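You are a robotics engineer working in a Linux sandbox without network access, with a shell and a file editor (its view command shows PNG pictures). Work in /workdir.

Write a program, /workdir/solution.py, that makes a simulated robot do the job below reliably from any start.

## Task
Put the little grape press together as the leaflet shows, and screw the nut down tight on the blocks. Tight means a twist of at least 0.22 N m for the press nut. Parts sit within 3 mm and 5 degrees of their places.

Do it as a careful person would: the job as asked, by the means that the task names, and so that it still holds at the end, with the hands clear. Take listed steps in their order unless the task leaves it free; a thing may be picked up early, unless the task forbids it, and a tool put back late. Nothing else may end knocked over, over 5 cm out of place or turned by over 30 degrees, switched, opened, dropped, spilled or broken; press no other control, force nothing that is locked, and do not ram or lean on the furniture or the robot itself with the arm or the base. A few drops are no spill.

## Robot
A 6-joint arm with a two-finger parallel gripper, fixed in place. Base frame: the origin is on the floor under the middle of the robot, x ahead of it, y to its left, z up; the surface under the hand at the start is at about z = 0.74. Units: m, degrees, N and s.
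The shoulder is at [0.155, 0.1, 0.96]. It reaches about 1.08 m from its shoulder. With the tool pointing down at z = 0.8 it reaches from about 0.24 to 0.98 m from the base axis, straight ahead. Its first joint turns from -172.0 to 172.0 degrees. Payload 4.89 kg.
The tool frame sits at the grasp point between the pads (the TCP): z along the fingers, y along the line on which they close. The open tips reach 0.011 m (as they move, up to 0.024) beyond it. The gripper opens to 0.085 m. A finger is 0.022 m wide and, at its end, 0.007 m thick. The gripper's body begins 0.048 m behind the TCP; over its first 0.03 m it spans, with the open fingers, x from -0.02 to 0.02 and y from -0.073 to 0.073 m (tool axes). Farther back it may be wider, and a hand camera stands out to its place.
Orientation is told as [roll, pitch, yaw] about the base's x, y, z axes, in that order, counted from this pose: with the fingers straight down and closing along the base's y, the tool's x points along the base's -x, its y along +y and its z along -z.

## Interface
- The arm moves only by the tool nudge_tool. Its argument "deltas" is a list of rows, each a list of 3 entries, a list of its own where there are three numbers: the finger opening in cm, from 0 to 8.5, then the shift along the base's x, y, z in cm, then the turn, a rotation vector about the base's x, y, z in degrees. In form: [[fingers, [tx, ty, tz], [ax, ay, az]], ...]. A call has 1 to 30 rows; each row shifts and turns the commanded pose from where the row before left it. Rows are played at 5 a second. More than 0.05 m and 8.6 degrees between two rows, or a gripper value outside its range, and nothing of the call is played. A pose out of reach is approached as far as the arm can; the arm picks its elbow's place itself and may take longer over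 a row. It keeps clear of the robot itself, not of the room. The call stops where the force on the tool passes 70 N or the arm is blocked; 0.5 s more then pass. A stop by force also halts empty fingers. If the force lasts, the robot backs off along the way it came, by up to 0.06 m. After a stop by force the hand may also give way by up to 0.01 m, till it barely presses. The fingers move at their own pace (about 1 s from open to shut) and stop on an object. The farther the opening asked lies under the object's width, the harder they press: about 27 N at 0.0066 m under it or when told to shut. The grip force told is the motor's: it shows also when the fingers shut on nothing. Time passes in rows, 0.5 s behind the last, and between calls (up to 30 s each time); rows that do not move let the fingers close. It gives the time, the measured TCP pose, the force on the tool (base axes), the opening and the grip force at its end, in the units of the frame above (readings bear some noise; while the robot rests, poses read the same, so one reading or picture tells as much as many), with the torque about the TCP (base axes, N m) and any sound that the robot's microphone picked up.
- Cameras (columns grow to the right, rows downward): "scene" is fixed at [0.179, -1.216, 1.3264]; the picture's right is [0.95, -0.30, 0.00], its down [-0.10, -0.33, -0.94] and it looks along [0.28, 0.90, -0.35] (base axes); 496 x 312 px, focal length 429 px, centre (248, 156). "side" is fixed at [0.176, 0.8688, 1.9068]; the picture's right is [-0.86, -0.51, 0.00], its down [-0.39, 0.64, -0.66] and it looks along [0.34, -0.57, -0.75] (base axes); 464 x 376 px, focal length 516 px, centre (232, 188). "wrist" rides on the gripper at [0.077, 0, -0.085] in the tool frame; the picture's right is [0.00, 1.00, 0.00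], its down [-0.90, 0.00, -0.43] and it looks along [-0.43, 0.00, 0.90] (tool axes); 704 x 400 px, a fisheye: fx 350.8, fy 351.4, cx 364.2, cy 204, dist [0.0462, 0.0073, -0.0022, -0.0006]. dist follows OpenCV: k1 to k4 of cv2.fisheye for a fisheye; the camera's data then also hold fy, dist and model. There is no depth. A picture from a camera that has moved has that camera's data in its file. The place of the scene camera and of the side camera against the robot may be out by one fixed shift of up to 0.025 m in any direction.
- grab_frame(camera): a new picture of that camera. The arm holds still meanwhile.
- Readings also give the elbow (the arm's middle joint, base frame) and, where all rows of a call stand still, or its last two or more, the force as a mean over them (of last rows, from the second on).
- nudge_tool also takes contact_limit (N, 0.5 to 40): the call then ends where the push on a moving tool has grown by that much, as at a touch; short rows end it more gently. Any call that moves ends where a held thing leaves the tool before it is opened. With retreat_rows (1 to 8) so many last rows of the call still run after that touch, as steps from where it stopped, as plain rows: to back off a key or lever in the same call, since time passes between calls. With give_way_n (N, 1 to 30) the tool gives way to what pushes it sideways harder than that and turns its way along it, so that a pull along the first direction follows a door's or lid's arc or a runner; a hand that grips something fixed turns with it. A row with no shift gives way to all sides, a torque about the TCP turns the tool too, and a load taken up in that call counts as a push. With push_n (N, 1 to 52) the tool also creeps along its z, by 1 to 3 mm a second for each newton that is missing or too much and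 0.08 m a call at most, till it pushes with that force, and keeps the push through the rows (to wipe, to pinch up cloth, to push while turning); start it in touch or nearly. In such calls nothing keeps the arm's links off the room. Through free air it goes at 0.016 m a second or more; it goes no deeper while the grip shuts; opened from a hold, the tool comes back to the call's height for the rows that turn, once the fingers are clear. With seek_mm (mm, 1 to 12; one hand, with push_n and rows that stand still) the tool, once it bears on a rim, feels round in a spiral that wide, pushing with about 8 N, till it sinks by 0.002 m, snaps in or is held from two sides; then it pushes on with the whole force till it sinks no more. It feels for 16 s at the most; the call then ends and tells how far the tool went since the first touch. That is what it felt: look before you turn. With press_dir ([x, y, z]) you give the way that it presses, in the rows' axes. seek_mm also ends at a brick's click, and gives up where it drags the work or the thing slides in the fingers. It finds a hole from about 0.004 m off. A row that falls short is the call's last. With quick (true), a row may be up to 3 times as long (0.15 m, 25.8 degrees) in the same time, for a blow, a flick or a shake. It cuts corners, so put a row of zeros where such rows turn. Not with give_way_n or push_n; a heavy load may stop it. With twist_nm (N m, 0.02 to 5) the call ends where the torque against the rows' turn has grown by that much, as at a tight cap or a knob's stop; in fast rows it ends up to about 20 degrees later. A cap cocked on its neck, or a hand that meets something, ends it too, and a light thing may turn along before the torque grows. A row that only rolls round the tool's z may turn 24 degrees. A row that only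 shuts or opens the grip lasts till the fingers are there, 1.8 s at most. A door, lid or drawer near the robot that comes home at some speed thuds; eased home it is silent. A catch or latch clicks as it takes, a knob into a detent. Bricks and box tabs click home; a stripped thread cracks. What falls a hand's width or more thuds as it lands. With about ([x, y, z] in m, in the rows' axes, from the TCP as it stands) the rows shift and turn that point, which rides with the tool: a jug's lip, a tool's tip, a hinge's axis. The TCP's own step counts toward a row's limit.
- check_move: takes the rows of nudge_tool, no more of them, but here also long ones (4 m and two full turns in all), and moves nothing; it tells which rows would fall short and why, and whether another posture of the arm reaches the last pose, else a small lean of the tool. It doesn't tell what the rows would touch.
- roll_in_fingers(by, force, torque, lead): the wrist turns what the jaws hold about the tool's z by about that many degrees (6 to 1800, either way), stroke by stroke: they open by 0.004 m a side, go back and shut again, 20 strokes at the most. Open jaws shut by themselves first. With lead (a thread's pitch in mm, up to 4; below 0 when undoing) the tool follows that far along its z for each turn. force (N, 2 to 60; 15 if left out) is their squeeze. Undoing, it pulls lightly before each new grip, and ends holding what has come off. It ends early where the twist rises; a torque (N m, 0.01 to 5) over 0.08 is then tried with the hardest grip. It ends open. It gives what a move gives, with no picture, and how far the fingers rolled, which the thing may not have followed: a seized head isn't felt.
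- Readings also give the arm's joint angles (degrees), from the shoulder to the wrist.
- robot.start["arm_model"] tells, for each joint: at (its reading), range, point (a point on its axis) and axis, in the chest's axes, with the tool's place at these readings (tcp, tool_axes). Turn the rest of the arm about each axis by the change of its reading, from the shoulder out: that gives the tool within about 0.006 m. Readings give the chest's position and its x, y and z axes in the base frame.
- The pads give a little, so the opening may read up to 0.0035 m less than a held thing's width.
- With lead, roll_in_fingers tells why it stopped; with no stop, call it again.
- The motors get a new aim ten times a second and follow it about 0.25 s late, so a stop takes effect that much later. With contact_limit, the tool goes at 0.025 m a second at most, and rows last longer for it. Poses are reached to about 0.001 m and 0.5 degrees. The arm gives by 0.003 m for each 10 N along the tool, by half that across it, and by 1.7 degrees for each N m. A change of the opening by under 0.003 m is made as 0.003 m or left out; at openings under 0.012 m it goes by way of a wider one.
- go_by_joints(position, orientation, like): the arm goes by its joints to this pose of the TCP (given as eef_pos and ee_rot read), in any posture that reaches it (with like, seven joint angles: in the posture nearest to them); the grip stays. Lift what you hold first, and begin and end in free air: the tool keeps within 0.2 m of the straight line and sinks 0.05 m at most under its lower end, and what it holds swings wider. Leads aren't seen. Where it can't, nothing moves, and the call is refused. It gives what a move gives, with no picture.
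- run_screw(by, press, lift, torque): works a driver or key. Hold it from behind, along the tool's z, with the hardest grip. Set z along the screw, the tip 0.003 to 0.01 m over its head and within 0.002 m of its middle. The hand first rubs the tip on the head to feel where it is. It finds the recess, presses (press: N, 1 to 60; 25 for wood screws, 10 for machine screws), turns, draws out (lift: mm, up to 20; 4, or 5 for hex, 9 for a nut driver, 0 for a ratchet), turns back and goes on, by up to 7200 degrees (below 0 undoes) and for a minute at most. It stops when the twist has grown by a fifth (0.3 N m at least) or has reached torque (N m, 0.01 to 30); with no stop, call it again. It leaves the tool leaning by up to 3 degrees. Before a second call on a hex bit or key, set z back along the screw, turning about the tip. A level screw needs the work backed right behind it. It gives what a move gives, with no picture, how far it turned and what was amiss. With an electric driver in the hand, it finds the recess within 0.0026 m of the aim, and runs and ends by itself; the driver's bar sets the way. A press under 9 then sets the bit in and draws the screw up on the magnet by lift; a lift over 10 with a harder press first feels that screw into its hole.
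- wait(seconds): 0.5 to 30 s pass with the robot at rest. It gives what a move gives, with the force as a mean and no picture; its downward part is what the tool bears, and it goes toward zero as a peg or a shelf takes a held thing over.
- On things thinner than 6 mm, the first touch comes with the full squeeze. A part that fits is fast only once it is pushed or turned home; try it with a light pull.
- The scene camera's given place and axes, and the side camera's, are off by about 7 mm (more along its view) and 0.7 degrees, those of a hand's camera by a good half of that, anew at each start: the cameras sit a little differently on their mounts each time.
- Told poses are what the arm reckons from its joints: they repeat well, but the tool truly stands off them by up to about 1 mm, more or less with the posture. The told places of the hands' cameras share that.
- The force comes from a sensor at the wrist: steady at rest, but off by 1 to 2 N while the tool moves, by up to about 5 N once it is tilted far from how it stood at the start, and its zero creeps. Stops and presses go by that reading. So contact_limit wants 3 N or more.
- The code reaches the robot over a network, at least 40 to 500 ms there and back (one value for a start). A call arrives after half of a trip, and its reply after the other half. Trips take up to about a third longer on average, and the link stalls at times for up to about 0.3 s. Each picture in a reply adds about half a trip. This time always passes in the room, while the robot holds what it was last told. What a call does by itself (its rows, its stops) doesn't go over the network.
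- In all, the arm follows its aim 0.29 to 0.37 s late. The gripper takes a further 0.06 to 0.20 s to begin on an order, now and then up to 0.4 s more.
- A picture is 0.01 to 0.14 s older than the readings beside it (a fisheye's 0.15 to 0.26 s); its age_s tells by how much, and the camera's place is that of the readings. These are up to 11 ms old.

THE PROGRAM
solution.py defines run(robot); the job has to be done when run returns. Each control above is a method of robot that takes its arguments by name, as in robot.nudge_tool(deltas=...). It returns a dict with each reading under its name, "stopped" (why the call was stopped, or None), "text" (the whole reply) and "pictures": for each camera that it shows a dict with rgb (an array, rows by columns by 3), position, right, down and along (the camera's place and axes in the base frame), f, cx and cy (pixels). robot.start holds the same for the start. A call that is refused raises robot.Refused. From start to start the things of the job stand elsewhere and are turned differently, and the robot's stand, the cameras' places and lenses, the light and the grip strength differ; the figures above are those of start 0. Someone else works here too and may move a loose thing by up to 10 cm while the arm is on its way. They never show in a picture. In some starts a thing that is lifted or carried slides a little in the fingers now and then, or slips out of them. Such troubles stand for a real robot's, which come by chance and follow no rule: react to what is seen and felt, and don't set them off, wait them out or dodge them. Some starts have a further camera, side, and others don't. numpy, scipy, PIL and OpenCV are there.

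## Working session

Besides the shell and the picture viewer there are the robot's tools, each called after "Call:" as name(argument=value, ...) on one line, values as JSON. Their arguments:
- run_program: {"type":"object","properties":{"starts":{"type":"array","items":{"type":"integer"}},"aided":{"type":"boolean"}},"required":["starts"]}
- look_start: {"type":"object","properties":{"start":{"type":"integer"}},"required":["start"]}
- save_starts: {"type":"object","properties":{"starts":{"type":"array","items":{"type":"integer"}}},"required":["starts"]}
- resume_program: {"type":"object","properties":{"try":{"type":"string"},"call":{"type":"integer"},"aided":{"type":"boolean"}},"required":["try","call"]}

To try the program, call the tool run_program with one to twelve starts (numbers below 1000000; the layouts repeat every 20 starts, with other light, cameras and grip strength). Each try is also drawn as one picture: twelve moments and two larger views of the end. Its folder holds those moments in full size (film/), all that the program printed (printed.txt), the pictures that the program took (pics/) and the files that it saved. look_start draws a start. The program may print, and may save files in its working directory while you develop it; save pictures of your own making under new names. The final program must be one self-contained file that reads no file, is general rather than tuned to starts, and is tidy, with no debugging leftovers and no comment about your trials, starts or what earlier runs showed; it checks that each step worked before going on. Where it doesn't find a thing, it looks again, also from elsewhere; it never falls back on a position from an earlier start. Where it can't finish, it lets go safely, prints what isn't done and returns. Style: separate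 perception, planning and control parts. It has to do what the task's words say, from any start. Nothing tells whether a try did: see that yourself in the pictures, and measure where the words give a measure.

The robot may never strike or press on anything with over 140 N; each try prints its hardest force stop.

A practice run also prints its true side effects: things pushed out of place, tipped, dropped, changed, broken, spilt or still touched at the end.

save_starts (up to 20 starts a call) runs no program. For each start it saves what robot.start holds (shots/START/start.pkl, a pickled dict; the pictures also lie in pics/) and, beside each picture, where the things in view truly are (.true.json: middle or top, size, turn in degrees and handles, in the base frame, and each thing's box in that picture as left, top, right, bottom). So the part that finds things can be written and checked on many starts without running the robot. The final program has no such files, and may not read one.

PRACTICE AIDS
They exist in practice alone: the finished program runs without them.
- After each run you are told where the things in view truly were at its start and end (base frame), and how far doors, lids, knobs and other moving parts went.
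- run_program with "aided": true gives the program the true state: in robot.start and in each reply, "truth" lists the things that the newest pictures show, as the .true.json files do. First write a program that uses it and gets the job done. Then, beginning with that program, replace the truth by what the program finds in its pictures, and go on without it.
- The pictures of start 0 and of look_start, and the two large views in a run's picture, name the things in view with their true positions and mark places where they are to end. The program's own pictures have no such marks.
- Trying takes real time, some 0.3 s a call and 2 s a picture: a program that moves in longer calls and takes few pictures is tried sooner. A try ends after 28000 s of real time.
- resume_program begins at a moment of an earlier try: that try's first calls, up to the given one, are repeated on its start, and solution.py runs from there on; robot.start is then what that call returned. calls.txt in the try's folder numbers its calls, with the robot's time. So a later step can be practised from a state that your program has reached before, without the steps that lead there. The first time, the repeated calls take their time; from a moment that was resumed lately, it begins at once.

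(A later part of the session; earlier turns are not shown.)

```bash
cd /workdir && cat src/e_planning.py
```

```text
# ---- What is to be done, and what stands where ------------------------------------------

class Place:
    """Where a part is to be put, in the frame of its base: the press, the rack, or None for the table.

    The part is lined up aside (along its y), led in over the height of the entry, and sits within the play.
    If it bears higher than that by less than the doubt, it is in all the same, and has slid in the fingers.
    """

    def __init__(self, shape, pose, entry=0.0, aside=0.0, play=mm(1.8), doubt=0.0, base=PRESS):
        self.shape, self.pose, self.base = shape, pose, base
        self.entry, self.aside, self.play, self.doubt = entry, aside, play, doubt


# The leaflet's steps. The staves are set in an order that leaves room for the hand.
STEPS = [
    [Place(BOARD, upright(0, 0, PRESS_FLOOR, yaw), mm(20), mm(6)) for yaw in (0, 180)],
    [Place(BLOCK, upright(x, 0, mm(75), 90), 2 * NOTCH_DEPTH) for x in (-BAR_OFFSET, BAR_OFFSET)],
    [Place(BLOCK, upright(0, y, mm(107)), 2 * NOTCH_DEPTH) for y in (-BAR_OFFSET, BAR_OFFSET)],
    *([Place(STAVE, raised(SLOTS[k], PRESS_FLOOR), mm(20), mm(22), doubt=mm(9))] for k in (3, 6, 1, 8, 2, 7, 4, 5, 0)),
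    [Place(HOOP, shift(0, 0, STACK_TOP - HOOP_BAND), HOOP_BAND, play=mm(2.2))],
    [Place(NUT, upright(0, 0, SPINDLE_TOP - mm(21), yaw), mm(21), play=mm(9)) for yaw in range(0, 180, 45)],
]

TABLE_GUESS = 0.74


class Bench:
    """What is known of the things on the table."""

    def __init__(self):
        self.press = self.rack = self.leaflet = None
        self.loose, self.fitted = [], []
        self.ground = np.zeros((0, 1, 2), np.float32)

    @property
    def level(self):
        return self.press.pose[2, 3] if self.press else TABLE_GUESS

    def things(self, *without):
        return [thing for thing in [self.press, self.rack, self.leaflet] + self.loose + self.fitted
                if thing is not None and thing not in without]

    def missing(self):
        """The shapes of the parts whose whereabouts are not known."""
        known = collections.Counter(part.shape for part in self.loose + self.fitted)
        return list((collections.Counter(PARTS) - known).elements())

    def base_of(self, place):
        return {PRESS: self.press, RACK: self.rack}.get(place.base)

    def goal(self, place):
        return Thing(place.shape, self.base_of(place).pose @ place.pose if place.base else place.pose)

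    def riders(self, base):
        """The parts that go where the press or the rack goes."""
        if base is self.press:
            return self.fitted
        return [part for part in self.loose if part.shape is STAVE and base.distance([part.pose[:3, 3]])[0] < mm(3)]

    def relocate(self, base, pose):
        for part in self.riders(base):
            part.pose = pose @ np.linalg.inv(base.pose) @ part.pose
        base.pose = pose

    def open_places(self, step):
        return [place for place in step if not any(
            part.shape is place.shape and np.linalg.norm((part.middle - self.goal(place).middle)[:2]) < mm(10)
            for part in self.fitted)]

    def next_places(self):
        return next(filter(None, map(self.open_places, STEPS)), [])

    def sits(self, part, place, doubt=0.0):
        """Whether a part is in a place, within what the job allows."""
        goal = self.goal(place)
        if part.shape in (HOOP, NUT):
            angle = tilt_of(part.pose)
        else:
            angle = min(gap(part.pose @ same, goal.pose)[1] for same in SAME[part.shape])
        x, y, z = part.middle - goal.middle
        near = np.hypot(x, y) < max(mm(2.6), place.play / 3) + doubt / 3
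        return near and angle < 4.0 and -place.play - mm(2) < z < place.play + doubt

    def adopt(self, part):
        """Count a part as fitted if it is in a place of the press that is still open, and as loose if not."""
        self.forget(part)
        places = [place for step in STEPS for place in self.open_places(step) if place.shape is part.shape]
        (self.fitted if any(self.sits(part, place) for place in places) else self.loose).append(part)

    def forget(self, part):
        self.loose, self.fitted = ([other for other in parts if other is not part] for parts in (self.loose, self.fitted))

    def mark_ground(self):
        """Widen the outline of what is surely table by the things that stand on it now."""
        feet = np.vstack([thing.skin(mm(12)) for thing in self.things()])
        feet = feet[feet[:, 2] < self.level + mm(40), None, :2]
        self.ground = cv2.convexHull(np.vstack([self.ground, feet]).astype(np.float32))

    def inland(self, point):
        """How far a point lies within that outline."""
        return cv2.pointPolygonTest(self.ground, (float(point[0]), float(point[1])), True)

    def clearance(self, points, without=None, most=0.04):
        """How far points keep from the table and from all things but one."""
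        least = min(most, points[:, 2].min() - self.level + mm(1.5))
        for thing in self.things(without):
            near = points[np.linalg.norm(points - thing.middle, axis=1) < thing.shape.ball[1] + least]
            if len(near):
                least = min(least, thing.distance(near).min())
        return least


class Terrain:
    """How high the things stand above the table, on a grid round the robot."""

    STEP, HALF, MARGIN = mm(5), 280, mm(16)

    def __init__(self, bench, without=None):
        self.level, self.tops = bench.level, np.zeros((2 * self.HALF, 2 * self.HALF), np.float32)
        for thing in bench.things(without):
            points = thing.skin(mm(4))
            np.maximum.at(self.tops, self.index(points), points[:, 2] - self.level)
        self.widened = cv2.dilate(self.tops, cv2.getStructuringElement(cv2.MORPH_ELLIPSE, (7, 7)))

    def index(self, points):
        cells = np.clip((points[..., :2] / self.STEP + self.HALF).astype(np.int32), 0, 2 * self.HALF - 1)
        return cells[..., 0], cells[..., 1]

    def lift(self, points, floor):
        """How far each set of points has to rise to clear the things, and a floor above the table."""
        return (self.level + np.maximum(self.widened[self.index(points)] + self.MARGIN, floor) - points[..., 2]).max(-1)

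    def free_radius(self, points):
        return ndimage.distance_transform_edt(self.tops == 0)[self.index(points)] * self.STEP


# ---- Grips ------------------------------------------------------------------------------

@functools.lru_cache(maxsize=None)
def _hand_skin(millimetres, coarse):
    return np.vstack([solid.skin(mm(12 if coarse else 3 if solid.high[2] > -0.02 else 7))
                      for solid in make_hand(millimetres).solids])


def hand_skin(opening, coarse=False):
    """Points over the hand at an opening, closest together on the fingers."""
    return _hand_skin(round(opening / MM), coarse)


class Grip:
    """A way to hold a part: where the finger tips are in its frame (z up the fingers), and how wide it is there."""

    def __init__(self, tips, width, cost=0.0, spare=mm(24), slack=mm(6)):
        self.tips, self.width, self.cost = tips, width, cost
        self.approach, self.release = min(width + spare, WIDEST), width + slack
        self.tool = self.askew(0)

    @functools.lru_cache(maxsize=None)
    def askew(self, degrees):
        """The tool's pose when it is rolled off the part's faces, so that the part tips as the fingers close."""
        return self.tips @ turn("x", degrees) @ DOWN @ shift(0, 0, -tip_reach(self.width))

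    @functools.lru_cache(maxsize=None)
    def suits(self, shape):
        return shape.distance(apply(self.tool, hand_skin(self.width + mm(3)))).min() > 0


def bar_grips(y, top, depths):
    """Towards one end and leaning out, so that the hand keeps away from the spindle."""
    return [Grip(shift(end * mm(x), y, top - mm(depth)) @ turn("y", end * lean) @ turn("z", side),
                 2 * BAR_HALF_WIDTH, cost=(x + lean) / 30 + (depths[0] - depth) / 4 + ((side == 0) != (end > 0)))
            for end in (1, -1) for side in (0, 180) for depth in depths
            for x, lean in ((20, 15), (20, 25), (26, 15), (20, 35))]


def grips_round(pinches, width, depths, cost=0.0):
    """Grips from all round the y axis of each pinch frame, with the tips so many mm beyond that axis."""
    return [Grip(pinch @ turn("y", lean) @ shift(0, 0, -mm(depth)) @ turn("z", side), width,
                 cost + 3 + (depths[0] - depth) / 4, spare=mm(18))
            for pinch in pinches for lean in range(0, 360, 15) for depth in depths for side in (0, 180)]


# The grips for a part that stands as it was laid out. Those that turn its bulk to the camera cost less.
GRIPS = {
    BOARD: bar_grips(BAR_OFFSET, BOARD_HEIGHT, (15, 12)),
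    BLOCK: bar_grips(0.0, BLOCK_HEIGHT, (22,)),
    STAVE: [Grip(shift(end * mm(x), 0, STAVE_HEIGHT - mm(depth)) @ turn("z", side), 2 * STAVE_HALF_THICKNESS,
                 cost=x / 5 + (20 - depth) / 4 + x / 6 * ((side == 0) != (end > 0)), spare=mm(14), slack=mm(4))
            for side in (0, 180) for end in (1, -1) for x, depth in ((1, 20), (6, 20), (11, 20), (14, 16), (17, 16))],
    HOOP: [Grip(turn("z", angle) @ shift(0, (HOOP_INNER + HOOP_OUTER) / 2, HOOP_BAND + mm(1.5)) @ turn("z", side),
                HOOP_OUTER - HOOP_INNER) for angle in range(0, 360, 30) for side in (0, 180)],
    NUT: [Grip(shift(0, 0, mm(13)) @ turn("z", side), 2 * NUT_HUB) for side in (0, 180)],
}

# More grips, for a part that has fallen or stands in an awkward spot.
MORE_GRIPS = {
    BOARD: grips_round([shift(mm(x), BAR_OFFSET, mm(27)) for x in (-28, 0, 28)], 2 * BAR_HALF_WIDTH, (4, 0))
    + grips_round([shift(0, mm(31), mm(5.7))], mm(46.8), (2, -5), cost=1),
    BLOCK: grips_round([shift(mm(x), 0, mm(19)) for x in (-30, 0, 30)], 2 * BAR_HALF_WIDTH, (3, -5))
    + grips_round([shift(mm(x), 0, mm(19)) @ turn("x", 90) for x in (-14, 0, 14)], BLOCK_HEIGHT, (4, -1)),
    STAVE: grips_round([shift(0, 0, mm(z)) for z in (20, 55, 88)], 2 * STAVE_HALF_THICKNESS, (6, -3))
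    + grips_round([upright(0, 0, mm(z), 90) for z in (20, 55, 85)], 2 * STAVE_HALF_WIDTH, (2, -3, -6)),
    HOOP: grips_round([shift(0, (HOOP_INNER + HOOP_OUTER) / 2, mm(21))], HOOP_OUTER - HOOP_INNER, (3,)),
    NUT: grips_round([upright(0, 0, mm(21), yaw) for yaw in (-25, 0, 25)], 2 * NUT_HUB, (7, 2)),
}


# ---- Choosing grips, places and routes --------------------------------------------------

HOVER = mm(70)       # above a grip, where the hand stops to look
MOST_LEAN = 62.0
LOW, HIGH, ALOFT = mm(45, 190, 300)  # floors for travel: over known things, strayed things, and anything

Transfer = collections.namedtuple("Transfer", "part same grip askew place")


class Planner:
    """Chooses grips and routes that the arm reaches and that touch nothing."""

    def __init__(self, kinematics, bench):
        self.kinematics, self.bench = kinematics, bench
        self.setbacks = collections.Counter()

    def posture(self, tool, leeway=0.0):
        """The joint angles for a pose; None if the arm does not reach it, or its links would touch something."""
        angles, radius = self.kinematics.solve(tool, leeway), self.kinematics.LINK_RADIUS
        clear = angles is not None and self.bench.clearance(self.kinematics.links(angles), most=radius) >= radius
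        return angles if clear else None

    def effort(self, tool, height, leeway=0.0):
        """A cost for working at a pose and a height above it; inf where the arm cannot."""
        low, high = (self.posture(raised(tool, rise), leeway) for rise in (0.0, height))
        if low is None or high is None:
            return np.inf
        return float(3 * ramp(-high[2], -35, -14) + 3 * ramp(abs(low[5]), 145, 170) + abs(low[5]) / 180)

    def room(self, tool, opening, least):
        """The hand's clearance on its way straight down to a pose; it is not sought further below the least."""
        points, room = apply(tool, hand_skin(opening)), mm(10)
        for height in mm(0, 12, 30, 55, 85):
            if room > least:
                room = self.bench.clearance(points + (0, 0, height), most=room)
        return room

    def pick_cost(self, part, tool, grip):
        effort = self.effort(tool, HOVER)
        room = self.room(tool, grip.approach, mm(2)) if effort < np.inf else 0.0
        if room > mm(2):
            room = self.bench.clearance(apply(tool, hand_skin(grip.width)), part, room)
        return effort + 4 * ramp(-room, mm(-7), mm(-2)) if room > mm(2) else np.inf

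    def place_cost(self, tool, grip, least=mm(0.3), leeway=0.0):
        effort = self.effort(tool, mm(110), leeway)
        room = self.room(tool, grip.release, least) if effort < np.inf else least
        room = self.bench.clearance(apply(tool, hand_skin(grip.width)), most=room) if room > least else least
        return effort + 4 * ramp(-room, mm(-4), mm(-0.3)) if room > least else np.inf

    def covered(self, thing, others, heights):
        """Whether one of the others is in a thing's way at these heights above where it is."""
        return any(overlap(Thing(thing.shape, raised(thing.pose, height)), other) for height in heights for other in others)

    def transfer(self, part, places, grips, askew=(0,)):
        """The cheapest way to take a part to one of the places with one grip, or None."""
        if self.covered(part, self.bench.things(part), mm(10, 25, 50)):
            return None
        others = [thing for thing in self.bench.loose if thing is not part]
        goals = [(place, goal.pose) for place in places for goal in [self.bench.goal(place)]
                 if not self.covered(goal, others, mm(0, 20, 45))]
        starts, options = [part.pose @ same for same in SAME[part.shape]], []
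        swings = [[gap(start, goal)[1] / 180 for _, goal in goals] for start in starts]
        for grip in grips:
            ends = [(k, lean) for k, (_, goal) in enumerate(goals) if (lean := lean_of(goal @ grip.tool)) < MOST_LEAN]
            for (n, start), degrees in itertools.product(enumerate(starts), askew if ends else ()):
                if (lean := lean_of(start @ grip.askew(degrees))) < MOST_LEAN:
                    cost = grip.cost + 2 * self.setbacks[grip] + abs(degrees) / 4 + (lean / 45) ** 2
                    options += [(cost + (end / 45) ** 2 + swings[n][k], n, grip, degrees, k) for k, end in ends]

        picking = functools.cache(lambda n, grip, degrees: self.pick_cost(part, starts[n] @ grip.askew(degrees), grip))
        placing = functools.cache(lambda grip, k: self.place_cost(goals[k][1] @ grip.tool, grip))
        least, best, patience = np.inf, None, 400
        for cost, n, grip, degrees, k in sorted(options, key=lambda option: option[0]):
            patience -= best is not None
            if cost >= least or not patience:
                break
            if grip.suits(part.shape) and (cost := cost + picking(n, grip, degrees)) < least:
                if (cost := cost + placing(grip, k)) < least:
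                    least, best = cost, Transfer(part, SAME[part.shape][n], grip, degrees, goals[k][0])
        return best

    def parking(self, shape, lie, part=None):
        """Places where a part can be set down and gripped anew: the rack for a stave, else roomy spots of the table."""
        if shape is STAVE and tilt_of(lie) == 0:
            return [Place(STAVE, place, mm(18), play=mm(4), doubt=mm(9), base=RACK) for place in RACK_PLACES]
        spots = square_grid(self.bench.press.middle, 30, 0.02, self.bench.level).reshape(-1, 3)
        spots = spots[[self.bench.inland(spot) > 0.03 for spot in spots]]
        merit = np.minimum(Terrain(self.bench, part).free_radius(spots), 0.16)
        merit -= 0.5 * np.maximum(np.abs(np.linalg.norm(spots[:, :2] - self.kinematics.base, axis=1) - 0.6) - 0.1, 0)
        places = []
        for _ in range(3):
            spot = spots[merit.argmax()]
            merit[np.linalg.norm(spots - spot, axis=1) < 0.08] = -1
            places += [Place(shape, upright(*spot, yaw) @ resting(shape, lie), mm(5), play=mm(6), doubt=mm(6), base=None)
                       for yaw in range(0, 360, 30)]
        return places

    def next_transfer(self, places):
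        """Take a part straight to one of the places; failing that, to where it can be gripped better."""
        shape = places[0].shape
        parts = sorted((part for part in self.bench.loose if part.shape is shape),
                       key=lambda part: np.linalg.norm(part.middle - self.bench.press.middle))
        fallen = [part for part in parts if min(tilt_of(part.pose @ same) for same in SAME[shape]) > 8]
        standing = [part for part in parts if part not in fallen]
        grips, askew = GRIPS[shape] + MORE_GRIPS[shape], (0, -14, 14, -26, 26)
        attempts = itertools.chain(
            (self.transfer(part, places, GRIPS[shape]) for part in standing + fallen),
            (self.transfer(part, places, GRIPS[shape], askew) for part in standing + fallen),
            (self.transfer(part, self.parking(shape, lie, part), grips, askew)
             for part in fallen + standing for lie in STANDS[shape]))
        return next(filter(None, attempts), None)

    def set_down(self, held, grip):
        """A parking place for the part that is in the hand, or None."""
        for lie in STANDS[held.shape] + LIES[held.shape]:
            goals = [(place, self.bench.goal(place)) for place in self.parking(held.shape, lie)]
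            costs = [(self.place_cost(tool, grip), place) for place, goal in goals for tool in [goal.pose @ inverse(held.pose)]
                     if lean_of(tool) < MOST_LEAN + 10 and not self.covered(goal, self.bench.loose, mm(0, 20))]
            cost, place = min(costs, key=lambda option: option[0], default=(np.inf, None))
            if cost < np.inf:
                return place
        return None

    @staticmethod
    def swept(opening, held):
        return np.vstack([hand_skin(opening, True)] + ([held.skin(mm(8))] if held else []))

    def headroom(self, tool, opening, held):
        """How far the hand has to rise, with what it holds, to be free to go sideways."""
        return max(0.0, Terrain(self.bench).lift(apply(tool, self.swept(opening, held)), LOW))

    def route(self, start, goal, opening, held, floor):
        """Poses from above the start to above the goal that pass over or round everything; None if there are none.

        A part is carried low, over the table and past other things, so that a fall does the least harm.
        """
        terrain, way = Terrain(self.bench), (goal - start)[:2, 3]
        corners = self.kinematics.between(start, goal, np.linspace(0, 1, 9))
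        swing = sum(gap(*pair)[1] for pair in itertools.pairwise(corners))
        fractions = np.linspace(0, 1, 16 + int(np.linalg.norm(way) / 0.012 + swing / 8))
        straight = np.array(self.kinematics.between(start, goal, fractions))
        if held:
            straight[1:-1, 2, 3] = min(start[2, 3], goal[2, 3])
        cloud, options = apply_each(straight, self.swept(opening, held)).astype(np.float32), []
        ahead = unit(np.array([*way, 0.0]) + 1e-9)
        for along, across in itertools.product((0, -0.08, 0.08), (0, -0.05, 0.05, -0.1, 0.1, -0.17, 0.17)):
            bulge = np.outer(4 * fractions * (1 - fractions), along * ahead + across * np.cross((0, 0, 1), ahead))
            poses = straight.copy()
            poses[:, :3, 3] += bulge
            heights = poses[:, 2, 3] + np.maximum(terrain.lift(cloud + bulge[:, None].astype(np.float32), floor), 0)
            steps = np.linalg.norm(np.diff(poses[:, :2, 3], axis=0, prepend=poses[:1, :2, 3]), axis=1)
            gone = np.cumsum(steps) + mm(2) * swing * fractions
            heights = (heights - 1.2 * np.abs(gone[:, None] - gone)).max(1)
            poses[:, 2, 3] = np.minimum(np.maximum.accumulate(heights), np.maximum.accumulate(heights[::-1])[::-1])
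            risk = np.ones(len(poses))
            if held:
                middles = apply_each(poses, held.middle[None])[:, 0]
                risk += 8 * (middles[:, 2] - self.bench.level) + 2 * (terrain.widened[terrain.index(middles)] > 0)
                risk += 5 * ramp(-np.array([self.bench.inland(middle) for middle in middles]), -0.04, 0.02)
            options.append((steps @ risk + 2 * poses[:, 2, 3].max(), list(poses)))
        for _, poses in sorted(options, key=lambda option: option[0]):
            if all(self.posture(pose, 5.0) is not None for pose in poses[::3] + poses[-1:]):
                return poses
        return None
```

```bash
cd /workdir && cat src/g_task.py
```

```text
class Lookout:
    """Takes the camera round, and keeps what is known of the bench up to date."""

    NEAR = 0.18  # how far from a spot things are sought when looking round it

    def __init__(self, arm, bench):
        self.arm, self.bench, self.kinematics = arm, bench, arm.kinematics

    def _views(self, poses, floor, most=None):
        views = []
        for pose in poses:
            if len(views) != most and self.arm.planner.posture(pose) is not None:
                with contextlib.suppress(NoWay):
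                    self.arm.travel(pose, WIDEST, floor)
                    views.append(self.arm.look())
        return views

    def _sweep(self, wider=0):
        """Views from high above, over the table on both sides of the press."""
        middle = self.kinematics.polar(self.bench.press.middle)[1]
        stops = [(0.48, middle + side) for side in range(-48 - wider, 41 + wider, 22)]
        stops += [(0.72, middle + side) for side in range(38 + wider, -51 - wider, -17)]
        return self._views((upright(*self.kinematics.around(radius, azimuth, self.bench.level + 0.41), azimuth)
                            @ turn("y", 10) @ DOWN for radius, azimuth in stops), ALOFT)

    def _circle(self, spot, floor):
        """Close views of a spot, from as many sides as the arm reaches."""
        azimuth = self.kinematics.polar(spot)[1]
        sides = ((0, 0), (0, 45), (-80, 25), (80, 25), (150, 25), (45, 45), (0, 25), (-45, 45))
        poses = (looking_at(spot, 0.32, azimuth + heading, slant) for heading, slant in sides)
        return self._views((pose for pose in poses if self.bench.clearance(apply(pose, hand_skin(WIDEST, True))) > 0.025),
                           floor, 5)

    def _find_press(self):
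        """Look where the fixed cameras show something red; failing that, all round."""
        base, level, pictures = self.kinematics.base, TABLE_GUESS + 0.05, self.arm.robot.start["pictures"]
        spots = [reddest_spot(View(pictures[name], Optics()), base, level) for name in pictures if name != "wrist"]
        for spot in spots + [self.kinematics.around(0.65, azimuth, level) for azimuth in (0, 45, 90, -45, -90)]:
            for distance in (0.48, 0.52):
                if spot is not None:
                    spot, azimuth = np.array([*spot[:2], TABLE_GUESS]), self.kinematics.polar(spot)[1]
                    for view in self._views((looking_at(spot, distance, azimuth, slant) for slant in (10, 20, 32)), ALOFT, 1):
                        learn_grey([view], spot)
                        if press := find_press(view, spot):
                            return press
                        spot = reddest_spot(view, base, level)
        raise Trouble("the press is not to be seen")

    def _list_parts(self, views):
        """Add the missing things that the views show standing as they were laid out."""
        bench = self.bench

        def seek(wanted):
            known = bench.things()
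            matches = [match for shape in dict.fromkeys(wanted) for match in find_outlines(
                views, Thing(shape, shift(0, 0, bench.level)), bench.press.middle, 0.72, 2 * len(wanted) + 3, known)]
            return pick_distinct(matches, wanted, known)

        for rack in seek([FULL_RACK]) if bench.rack is None else ():
            rack = measure(best_views(views, rack.middle, 0.1, 3), rack, [], freedom(4, 4, 0.5, yaw=4))[0]
            bench.rack = Thing(RACK, rack.pose)
            bench.loose += [Thing(STAVE, rack.pose @ place) for place in RACK_PLACES]
        for shapes in ((HOOP,), (NUT,), (BLOCK, BOARD)):
            bench.loose += seek([shape for shape in bench.missing() if shape in shapes])

    def survey(self):
        """Find the press, learn how the camera sits on the hand, and find everything else."""
        bench = self.bench
        bench.press = self._find_press()
        centre = bench.press.pose[:3, 3]
        views = self._sweep()
        learn_grey(views, centre)
        bench.leaflet = find_leaflet(views, centre, self.kinematics.polar(centre)[1])
        close = self._circle(centre + (0, 0, PRESS_RING), HIGH)
        press, support = calibrate(close, views, bench.press) if len(close) > 2 else (None, 0.0)
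        note("calibrated", len(close), support, press.pose[:3, 3], yaw_of(press.pose), untwist(self.arm.optics.offset))
        if support < 0.65:
            bench.press, self.arm.optics.offset = None, np.eye(4)
            raise Trouble("the press could not be measured")
        bench.press = press
        self._list_parts(views + close)
        bench.mark_ground()
        note("surveyed", bench.leaflet is not None, [shape.name for shape in bench.missing()])
        if bench.missing():
            self.search()

    def _guesses(self, shape, spot):
        """The places near a spot into which a part of that shape may have fallen."""
        bench = self.bench
        guesses = [bench.goal(place) for place in bench.next_places() if place.shape is shape]
        if shape is STAVE and bench.rack:
            guesses += [Thing(STAVE, bench.rack.pose @ row @ shift(mm(x))) for row in RACK_PLACES[3:6] for x in range(-78, 79, 13)]
        return [guess for guess in guesses if np.linalg.norm((guess.middle - spot)[:2]) < self.NEAR
                and not any(overlap(guess, part) for part in bench.loose)]

    def _locate_missing(self, views, spot):
        for shape in dict.fromkeys(self.bench.missing()):
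            while shape in self.bench.missing():
                part, sure = locate(views, shape, self.bench.things(), spot, self.NEAR, self._guesses(shape, spot))
                note("    locate", shape.name, sure, part and err(part.pose))
                if sure < 0.45:
                    break
                self.bench.adopt(part)

    def look_round(self, spot):
        """Look at a spot from several sides, find what is missing there, and check on what should be there."""
        bench, spot = self.bench, np.array([*spot[:2], self.bench.level])
        tall = any(base and base.distance([spot + (0, 0, mm(30))])[0] < mm(40) for base in (bench.press, bench.rack))
        views = self._circle(spot + (0, 0, PRESS_RING if tall else mm(20)), HIGH)
        if len(views) < 2:
            return
        near = [thing for thing in bench.things(bench.leaflet) if np.linalg.norm((thing.middle - spot)[:2]) < self.NEAR]
        for base in [thing for thing in near if thing in (bench.press, bench.rack)]:
            riders = bench.riders(base)
            if (pose := refind(views, base, riders, bench.things(base, *riders))) is not None:
                bench.relocate(base, pose)
            elif base is bench.press:
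                near = [thing for thing in near if thing not in riders]
        self._locate_missing(views, spot)
        doubted = False
        for part in (thing for thing in near if thing.shape in PARTS):
            others = bench.things(part)
            if best_views(views, part.middle, 0.03, 1) and not self.arm.planner.covered(part, others, mm(10, 25)):
                seen, sure = recognise(views, part, others, 2.0)
                note("    check", part.shape.name, sure, err(inverse(part.pose) @ seen.pose))
                if sure > 0.5:
                    part.pose = seen.pose
                    bench.adopt(part)
                elif sure < 0.35:
                    bench.forget(part)
                    doubted = True
        if doubted:
            self._locate_missing(views, spot)

    def search(self):
        """Look over the whole table for the missing parts, and closely wherever one might be."""
        bench = self.bench
        views = self._sweep(wider=20)
        self._list_parts(views)
        matches = [match for shape in dict.fromkeys(bench.missing()) for lie in LIES[shape] for match in find_outlines(
            views, Thing(shape, raised(resting(shape, lie), bench.level)), bench.press.middle, 0.72, 3, bench.things())]
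        spots = [thing.middle for thing, score in sorted(matches, key=lambda match: -match[1])
                 if score > 0.4 and bench.inland(thing.middle) > -0.2][:4]
        visited = []
        for spot in spots + [base.middle for base in (bench.press, bench.rack) if base]:
            if bench.missing() and all(np.linalg.norm((spot - other)[:2]) > 0.08 for other in visited):
                self.look_round(spot)
                visited.append(spot)


class Fitter:
    """Picks parts up and puts them in their places."""

    def __init__(self, arm, bench):
        self.arm, self.bench, self.planner = arm, bench, arm.planner

    def _confirm(self, part, slack):
        seen, sure = recognise([self.arm.look()], part, self.bench.things(part), slack)
        note("  confirm", part.shape.name, sure, err(inverse(part.pose) @ seen.pose))
        if sure < 0.45:
            self.bench.forget(part)
            raise Trouble(f"the {part.shape.name} is not where it was", part.middle)
        part.pose = seen.pose

    def pick(self, part, same, grip, askew):
        """Take a part up; gives False if it turns out to stand so that another grip has to be chosen."""
        arm, name, reach = self.arm, part.shape.name, grip.askew(askew)
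        part.pose = part.pose @ same
        arm.travel(raised(part.pose @ reach, HOVER), grip.approach)
        self._confirm(part, 3.0)
        tool = part.pose @ reach
        if self.planner.pick_cost(part, tool, grip) == np.inf:
            return False
        arm.feel(raised(tool, HOVER - mm(10)), tool, contact_limit=8)
        if gap(tool, arm.tool)[0] > mm(3):
            raise Trouble(f"the fingers met something on their way to the {name}", part.middle)
        self._confirm(part, 1.5)
        tips = shift(0, 0, tip_reach(grip.width))
        offset = untwist(inverse(arm.tool @ tips) @ part.pose @ reach @ tips)
        if np.abs(offset[:3]).max() > mm(4.5):
            raise Trouble(f"the {name} is not between the fingers", part.middle)
        arm.set_fingers(0.0)
        note("  shut", arm.opening, arm.reading["grasp_force"], err(twist(offset)))
        if not -mm(4) < arm.opening - grip.width < mm(2.5):
            arm.set_fingers(grip.approach)
            raise Trouble(f"the fingers did not close on the {name} as they should", part.middle)
        self.bench.forget(part)
        arm.grip = grip
        arm.held = Thing(part.shape, tips @ twist(offset * (1, 0, 1, 0, 1, 0)) @ inverse(grip.tool @ tips))
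        if not arm.feel(raised(arm.aim, mm(25)), contact_limit=15):
            self.let_go()
            raise Trouble(f"the {name} is caught", part.middle)
        return True

    def _sight(self, place, slack):
        """Measure the held part and the base of its place in one picture."""
        arm, bench, view = self.arm, self.bench, self.arm.look()
        part = Thing(place.shape, view.tool @ arm.held.pose)
        part, support = measure_hold(view, part, bench.things(), arm.grip.width, slack)
        note("  hold", support, err(inverse(view.tool @ shift(0, 0, tip_reach(arm.grip.width))) @ part.pose @ arm.grip.tool @ shift(0, 0, tip_reach(arm.grip.width))))
        if support < 0.3:
            arm.set_fingers(0.0)
            raise Trouble(f"the {place.shape.name} cannot be made out between the fingers", part.middle)
        arm.held = Thing(place.shape, inverse(view.tool) @ part.pose)
        if base := bench.base_of(place):
            seen, support = measure([view], base, bench.things(base) + [part], freedom(1, 1, 0.7, yaw=0.7))
            note("    base", support, err(inverse(base.pose) @ seen.pose), "off", err(inverse(seen.pose @ place.pose) @ part.pose))
            if support < 0.45:
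                raise Trouble(f"the {base.shape.name} is not where it was", base.middle)
            bench.relocate(base, seen.pose)

    def put(self, place):
        """Line the held part up by sight, lower it till it bears, and let go once it sits."""
        arm, bench, name = self.arm, self.bench, place.shape.name

        def tool_at(height, aside=0.0):
            return raised(bench.goal(place).pose @ shift(0, aside), height) @ inverse(arm.held.pose)

        above, close = place.entry + mm(25), place.entry + mm(5)
        arm.travel(tool_at(above, place.aside))
        for slack in (1.0, 2.0):
            self._sight(place, slack)
            if self.planner.place_cost(tool_at(0.0), arm.grip, least=-mm(1), leeway=4.0) == np.inf:
                raise Trouble(f"the {name} has slid in the fingers and needs a new grip", arm.carried.middle)
            if arm.feel(tool_at(above, place.aside), tool_at(close), contact_limit=8):
                self._sight(place, 0.3)
                arm.feel(tool_at(close - mm(1)), tool_at(-place.play - mm(3)), pace=mm(2.5), contact_limit=5)
                note("  touch", err(inverse(bench.goal(place).pose) @ arm.carried.pose), arm.reading["wrist_force"])
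                if place.base and arm.carried.middle[2] > bench.goal(place).middle[2] + place.play:
                    arm.seek()
                    note("  seek", err(inverse(bench.goal(place).pose) @ arm.carried.pose), arm.reading["stopped"])
                if bench.sits(arm.carried, place, place.doubt):
                    return self._leave(bench.goal(place))
            out = max(tool_at(close)[2, 3] - arm.aim[2, 3], 0.0) + mm(5)
            arm.feel(raised(arm.aim, out), tool_at(above, place.aside), contact_limit=15)
        raise Trouble(f"the {name} does not go into its place", arm.carried.middle)

    def let_go(self):
        self.arm.held = None
        self.arm.set_fingers(self.arm.grip.release)

    def _leave(self, part):
        """Let go of a part that sits, and see from above that it stays."""
        self.let_go()
        self.bench.adopt(part)
        self.arm.rise(mm(40))
        seen, sure = recognise([self.arm.look()], part, self.bench.things(part), 1.5)
        note("  left", sure, err(inverse(part.pose) @ seen.pose))
        if sure < 0.45 or np.linalg.norm(seen.middle - part.middle) > (mm(7) if part.shape is NUT else mm(3)):
            raise Trouble(f"the {part.shape.name} may not have stayed in its place", part.middle)

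    def set_aside(self):
        """Put the held part down somewhere safe; if no place will do, lower it where it is till it bears."""
        arm = self.arm
        arm.rise()
        try:
            if place := self.planner.set_down(arm.held, arm.grip):
                self.put(place)
        finally:
            if arm.held:
                arm.feel(raised(arm.aim, self.bench.level - arm.carried.middle[2]), contact_limit=5)
                self.let_go()


class NutDriver:
    """Screws the nut down by its hub in strokes of half a turn, clockwise from above, and tightens it by feel."""

    PITCH = mm(1.75)
    TIGHT, SNUG = 0.5, 0.12  # N m; tight is over twice what the job asks, to allow for the sensor and for settling
    OPEN = mm(42)
    MOST_STROKES = 24

    def __init__(self, arm, bench):
        self.arm, self.bench = arm, bench

    def _tool(self, nut, height):
        """The pose that far above the grip on the hub, turned so that the wrist has room for a stroke."""
        middle = self.arm.kinematics.polar(nut.middle)[1] + 30
        heading = middle + wrap(yaw_of(nut.pose) - middle, 180)
        return upright(*self.bench.press.pose[:2, 3], nut.pose[2, 3] + height, heading) @ GRIPS[NUT][0].tool

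    def _measure(self, nut):
        """Hover over the nut and see how it stands; gives how far it still is above the blocks."""
        arm, bench = self.arm, self.bench
        arm.move(self._tool(nut, mm(33)))
        view = arm.look()
        press, support = measure([view], bench.press, bench.things(bench.press), freedom(0.7, 0.7, 0.1))
        if support > 0.5:
            bench.relocate(bench.press, press.pose)
        seen, sure = measure_nut(view, nut, bench.press, bench.things(nut))
        note("  nut", support, sure, err(inverse(nut.pose) @ seen.pose), (seen.pose[2, 3] - bench.level) * 1e3)
        if sure < 0.5:
            raise Trouble("the nut is not on the spindle as it should be", nut.middle)
        nut.pose = seen.pose
        return nut.pose[2, 3] - bench.level - STACK_TOP

    def _take(self, nut):
        arm, tool = self.arm, self._tool(nut, 0.0)
        arm.feel(self._tool(nut, mm(30)), tool, contact_limit=8)
        if gap(tool, arm.tool)[0] > mm(3):
            raise Trouble("the fingers met something on their way to the nut", nut.middle)
        arm.set_fingers(0.0)
        if abs(arm.opening - 2 * NUT_HUB) > mm(3):
            arm.set_fingers(self.OPEN)
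            raise Trouble("the fingers did not close on the nut as they should", nut.middle)

    def _left(self, nut):
        """How many degrees the stroke can still go."""
        return wrap(lean_and_heading(self.arm.tool)[1] - self.arm.kinematics.polar(nut.middle)[1]) + 115

    def _stroke(self, nut):
        """Turn briskly, pressing lightly, while the nut runs free, and by small steps once it bears.

        Gives the twist that is felt at the end. Where the fingers slip on the hub, they come up against the handle.
        """
        arm = self.arm
        self._take(nut)
        before, rest = self._left(nut), arm.reading["torque"][2]
        for step in range(60):
            arm.roll(-4.0)
            felt = arm.reading["torque"][2] - rest
            note("    turn", self._left(nut), felt, arm.opening, arm.reading["wrist_force"], arm.reading["stopped"])
            if step == 0 and felt < self.SNUG:
                arm.roll(-self._left(nut), push_n=4, twist_nm=self.SNUG)
                note("    run", self._left(nut), arm.reading["torque"][2] - rest, arm.reading["wrist_force"], arm.reading["stopped"])
            if felt >= self.TIGHT or self._left(nut) < 3:
                break
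        turned = before - self._left(nut)
        nut.pose = raised(nut.pose @ turn("z", -turned), -self.PITCH * turned / 360)
        arm.set_fingers(self.OPEN)
        arm.move(raised(arm.aim, mm(33)))
        return felt

    def screw_down(self):
        nut, felt = next(part for part in self.bench.fitted if part.shape is NUT), 0.0
        self.arm.travel(self._tool(nut, mm(45)), self.OPEN)
        for _ in range(self.MOST_STROKES):
            height = self._measure(nut)
            if felt < self.TIGHT:
                felt = self._stroke(nut)
            elif height < mm(2.5):
                return
            else:
                raise Trouble("the nut binds before it reaches the blocks", nut.middle)
        raise Trouble("the nut does not go down", nut.middle)


class Assembly:
    """Works through the leaflet, always from what is known of the bench, and looks again after any trouble."""

    PATIENCE = 14  # rounds in a row without a further part being fitted

    def __init__(self, robot):
        self.bench = Bench()
        self.planner = Planner(Kinematics(robot.start), self.bench)
        self.arm = Arm(robot, self.planner)
        self.lookout, self.fitter = Lookout(self.arm, self.bench), Fitter(self.arm, self.bench)
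        self.driver = NutDriver(self.arm, self.bench)
        self.tight = False

    def _fit_next(self, places):
        shape = places[0].shape
        transfer = self.planner.next_transfer(places)
        if transfer is None:
            parts = [part for part in self.bench.loose if part.shape is shape]
            for part in parts[:2]:
                self.bench.forget(part)
            raise Trouble(f"no {shape.name} can be taken to its place", parts[0].middle if parts else None)
        note("plan", shape.name, transfer.place.base and transfer.place.base.name, transfer.askew, err(transfer.grip.tips), err(transfer.place.pose))
        self.planner.setbacks[transfer.grip] += 1
        if self.fitter.pick(transfer.part, transfer.same, transfer.grip, transfer.askew):
            self.fitter.put(transfer.place)
            self.planner.setbacks.clear()
            if shape is STAVE and self.bench.next_places()[0].shape is HOOP:
                self.lookout.look_round(self.bench.press.middle)

    def _advance(self):
        if self.bench.press is None:
            self.lookout.survey()
        elif places := self.bench.next_places():
            self._fit_next(places)
        else:
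            self.driver.screw_down()
            self.tight = True
            self.lookout.look_round(self.bench.press.middle)

    def _recover(self, trouble):
        if self.arm.held:
            self.fitter.set_aside()
        self.arm.rise(mm(40))
        if self.bench.press is not None:
            if trouble.spot is not None:
                self.lookout.look_round(trouble.spot)
            if self.bench.missing():
                self.lookout.search()

    @property
    def done(self):
        return self.tight and not self.bench.next_places()

    def work(self):
        trouble, most, rounds = None, 0, 0
        while not self.done and rounds < self.PATIENCE:
            try:
                if trouble:
                    self._recover(trouble)
                trouble = None
                self._advance()
            except Trouble as latest:
                print(f"Trouble: {latest}.")
                note("TROUBLE", latest, latest.spot)
                trouble = latest
            rounds = 0 if len(self.bench.fitted) > most else rounds + 1
            most = max(most, len(self.bench.fitted))

    def finish(self):
        """Leave nothing in the hand, take it clear, and tell how the job stands."""
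        with contextlib.suppress(Trouble):
            if self.arm.held:
                self.fitter.set_aside()
        self.arm.rise(mm(40))
        left = collections.Counter(PARTS) - collections.Counter(part.shape for part in self.bench.fitted)
        undone = [f"{count} x {shape.name} not fitted" for shape, count in left.items()]
        undone += [] if self.tight else ["the nut is not screwed tight"]
        print("Not done: " + "; ".join(undone) + "." if undone else "The press is together and its nut is tight.")


def run(robot):
    assembly = Assembly(robot)
    try:
        assembly.work()
    except robot.Refused as refusal:
        print(f"The robot refused a call: {refusal}")
    finally:
        assembly.finish()
```

```bash
cd /workdir && cat dev/t_log.py dev/build.py dev/state.py dev/resume.py dev/tr.sh dev/edit.py; ls runs; df -h /workdir | tail -1; free -m
```

```text
import pickle, time, traceback
def err(pose):
    v=untwist(pose); return '['+' '.join('%.1f'%x for x in v[:3]*1e3)+' | '+' '.join('%.1f'%x for x in np.degrees(v[3:]))+']'
_LOG=[]; _CALLS=[]; _SNAP=[]; _A=[None]; _RESUME=None
SHAPES={s.name:s for s in (BLOCK,BOARD,STAVE,RACK,HOOP,FULL_RACK,NUT,PRESS,LEAFLET)}
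def note(*a):
    f=lambda x: '%.3g'%x if isinstance(x,(float,np.floating)) else str(np.round(x,4 if np.abs(x).max(initial=0)<.02 else 3).tolist()) if isinstance(x,np.ndarray) else str(x)[:90]
    _LOG.append('%3d '%len(_CALLS)+' '.join(map(f,a)))
def _pack(x):
    if isinstance(x,Thing): return ('T',x.shape.name,x.pose.tolist())
    if isinstance(x,Shape): return ('S',x.name)
    if isinstance(x,list): return [_pack(y) for y in x]
    if isinstance(x,np.ndarray): return ('A',x.tolist())
    return x
def _unpack(x):
    if isinstance(x,list): return [_unpack(y) for y in x]
    if isinstance(x,tuple) and x[0]=='T': return Thing(SHAPES[x[1]],x[2])
    if isinstance(x,tuple) and x[0]=='S': return SHAPES[x[1]]
    if isinstance(x,tuple) and x[0]=='A': return np.array(x[1])
    return x
_ALLGRIPS=[g for d in (GRIPS,MORE_GRIPS) for v in d.values() for g in v]
def snapshot(A):
    return dict(bench={k:_pack(v) for k,v in vars(A.bench).items()},offset=A.arm.optics.offset.tolist(),grey=A.arm.optics.grey.tolist(),asked=float(A.arm.asked_opening),
                held=_pack(A.arm.held),grip=A.arm.grip and _ALLGRIPS.index(A.arm.grip))
def restore(A,s):
    for k,v in s['bench'].items(): setattr(A.bench,k,_unpack(v))
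    A.bench.ground=A.bench.ground.astype(np.float32)
    A.arm.optics.offset=np.array(s['offset']); A.arm.optics.grey=np.array(s['grey'],np.float32); A.arm.asked_opening=s['asked']
    A.arm.held=_unpack(s['held']); A.arm.grip=None if s['grip'] is None else _ALLGRIPS[s['grip']]
class Recorder:
    def __init__(s,r): s._r=r; s.start=r.start; s.Refused=r.Refused
    def __getattr__(s,name):
        def call(**kw):
            _SNAP.append(snapshot(_A[0]))
            rep=getattr(s._r,name)(**kw); keep=dict(rep)
            keep['pictures']={k:dict(p,rgb=cv2.imencode('.png',np.asarray(p['rgb']))[1]) for k,p in (rep.get('pictures') or {}).items()}
            _CALLS.append((name,kw,keep))
            if rep.get('stopped') and not {'contact_limit','twist_nm','seek_mm'}&set(kw) or 'heard' in rep.get('text',''): note('!!',name,(rep.get('stopped') or '')[:60],[l for l in rep['text'].splitlines() if 'heard' in l])
            return rep
        return call
_init=Assembly.__init__
def _new_init(self,robot):
    if _RESUME: robot.start=dict(_RESUME['start'],**{k:v for k,v in robot.start.items() if k!='arm_model'})
    _init(self,robot); _A[0]=self
    if _RESUME: self.arm.kinematics.__init__(_RESUME['start']); restore(self,_RESUME)
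Assembly.__init__=_new_init
_run=run
def run(robot):
    t=time.process_time(); rec=Recorder(robot)
    try: _run(rec)
    except Exception: _LOG.append(traceback.format_exc()); print(_LOG[-1][-600:])
    finally:
        note('cpu',time.process_time()-t); _SNAP.append(snapshot(_A[0]))
        open('log.txt','w').write('\n'.join(_LOG)+'\n'); pickle.dump((rec.start,_CALLS),open('rec.pkl','wb')); pickle.dump((_SNAP,_RESUME),open('snap.pkl','wb'))
"""build.py [tail.py ...]: concatenate the sources, and optional development tails, into solution.py"""
import glob,sys
s=''.join(open(f).read() for f in sorted(glob.glob('/workdir/src/[a-z]_*.py')))
for f in sys.argv[1:]: s+='\n\n'+open(f).read()
open('/workdir/solution.py','w').write(s); compile(s,'solution.py','exec'); print(len(s.splitlines()),'lines')
"""Recorded tries: the program's state before a call, and that call's picture"""
exec(open('/workdir/dev/load.py').read())
import types
SHAPES={s.name:s for s in (BLOCK,BOARD,STAVE,RACK,HOOP,FULL_RACK,NUT,PRESS,LEAFLET)}
ALLGRIPS=[g for d in (GRIPS,MORE_GRIPS) for v in d.values() for g in v]
def unpack(x):
    if isinstance(x,list): return [unpack(y) for y in x]
    if isinstance(x,tuple) and x[0]=='T': return Thing(SHAPES[x[1]],x[2])
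    if isinstance(x,tuple) and x[0]=='A': return np.array(x[1])
    return x
@functools.lru_cache(maxsize=3)
def record(d):
    return pickle.load(open(f'/workdir/runs/{d}/rec.pkl','rb'))+pickle.load(open(f'/workdir/runs/{d}/snap.pkl','rb'))
def state(d,n,after=False):
    """n as in log.txt: the number of calls made"""
    start,calls,snaps,res=record(d); s=snaps[n if after else n-1]; b=Bench()
    for k,v in s['bench'].items(): setattr(b,k,unpack(v))
    b.ground=b.ground.astype(np.float32); o=Optics(); o.offset=np.array(s['offset']); o.grey=np.array(s['grey'],np.float32)
    S=types.SimpleNamespace(bench=b,optics=o,held=unpack(s['held']),grip=None if s['grip'] is None else ALLGRIPS[s['grip']],view=None,reply=calls[n-1][2])
    S.planner=Planner(Kinematics(res['start'] if res else start),b); S.view=view_at(d,n,o)
    return S
def view_at(d,n,o):
    start,calls,_,_=record(d)
    if calls[n-1][0]!='grab_frame': return None
    w=next((c[2]['gripper_width'] for c in calls[:n][::-1] if 'gripper_width' in c[2]),start['gripper_width']); p=calls[n-1][2]['pictures']['wrist']
    return View(dict(p,rgb=cv2.imdecode(p['rgb'],1)),o,w)
def looks(d,lo=1,hi=10**9): return [n+1 for n,c in enumerate(record(d)[1]) if c[0]=='grab_frame' and lo<=n+1<=hi]
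def save(ims,cols=2,scale=1.0): cv2.imwrite('/workdir/tmp/v.png',mont(ims,cols,scale,cv2.INTER_AREA))
def label(im,t): im=im.copy(); cv2.putText(im,str(t),(5,20),0,.7,(255,0,0),2); return im
"""resume.py RUN CALL: writes tmp/t_resume.py with the program's state after that call of a recorded try"""
import sys,pickle,numpy as np
def plain(x):
    if isinstance(x,dict): return {k:plain(v) for k,v in x.items()}
    if isinstance(x,(list,)): return [plain(v) for v in x]
    if isinstance(x,tuple): return tuple(plain(v) for v in x)
    return x.tolist() if isinstance(x,(np.ndarray,np.generic)) else x
def write(snap,start):
    snap=dict(snap,start={k:start[k] for k in ('arm_model','chest position','chest axes','eef_pos','ee_rot')})
    open('/workdir/tmp/t_resume.py','w').write('_RESUME='+repr(plain(snap))+'\n')
if __name__=='__main__':
    d,n=sys.argv[1],int(sys.argv[2]); snaps,res=pickle.load(open(f'/workdir/runs/{d}/snap.pkl','rb'))
    write(snaps[n],res['start'] if res else pickle.load(open(f'/workdir/runs/{d}/rec.pkl','rb'))[0])
#!/bin/bash
# tr.sh RUN [before] [after]: the log round each trouble
grep -v 'confidence\|  base \|  turn \|  run ' /workdir/runs/$1/log.txt | grep -B${2:-6} -A${3:-6} TROUBLE | cut -c1-150
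def edit(p,*pairs):
    s=open(p).read()
    for a,b in pairs:
        assert s.count(a)==1,(p,a,s.count(a))
        s=s.replace(a,b)
    open(p,'w').write(s)
002_start0
003_start3
004_start3
005_start3
006_start17
007_start0
007_start17
008_start17
009_start1
009_start10
009_start12
009_start18
009_start4
009_start5
009_start6
010_start3
011_start3
012_start0
012_start1
012_start3
012_start6
013_start3
014_start3
015_start3
016_start3
017_start3
018_start3
019_start0
019_start1
019_start3
019_start6
020_start6
021_start2
021_start4
021_start5
021_start7
021_start8
021_start9
/dev/vda        252G  4.3G   77G   6% /
               total        used        free      shared  buff/cache   available
Mem:            3984         362        3020          13         826        3622
Swap:              0           0           0
```

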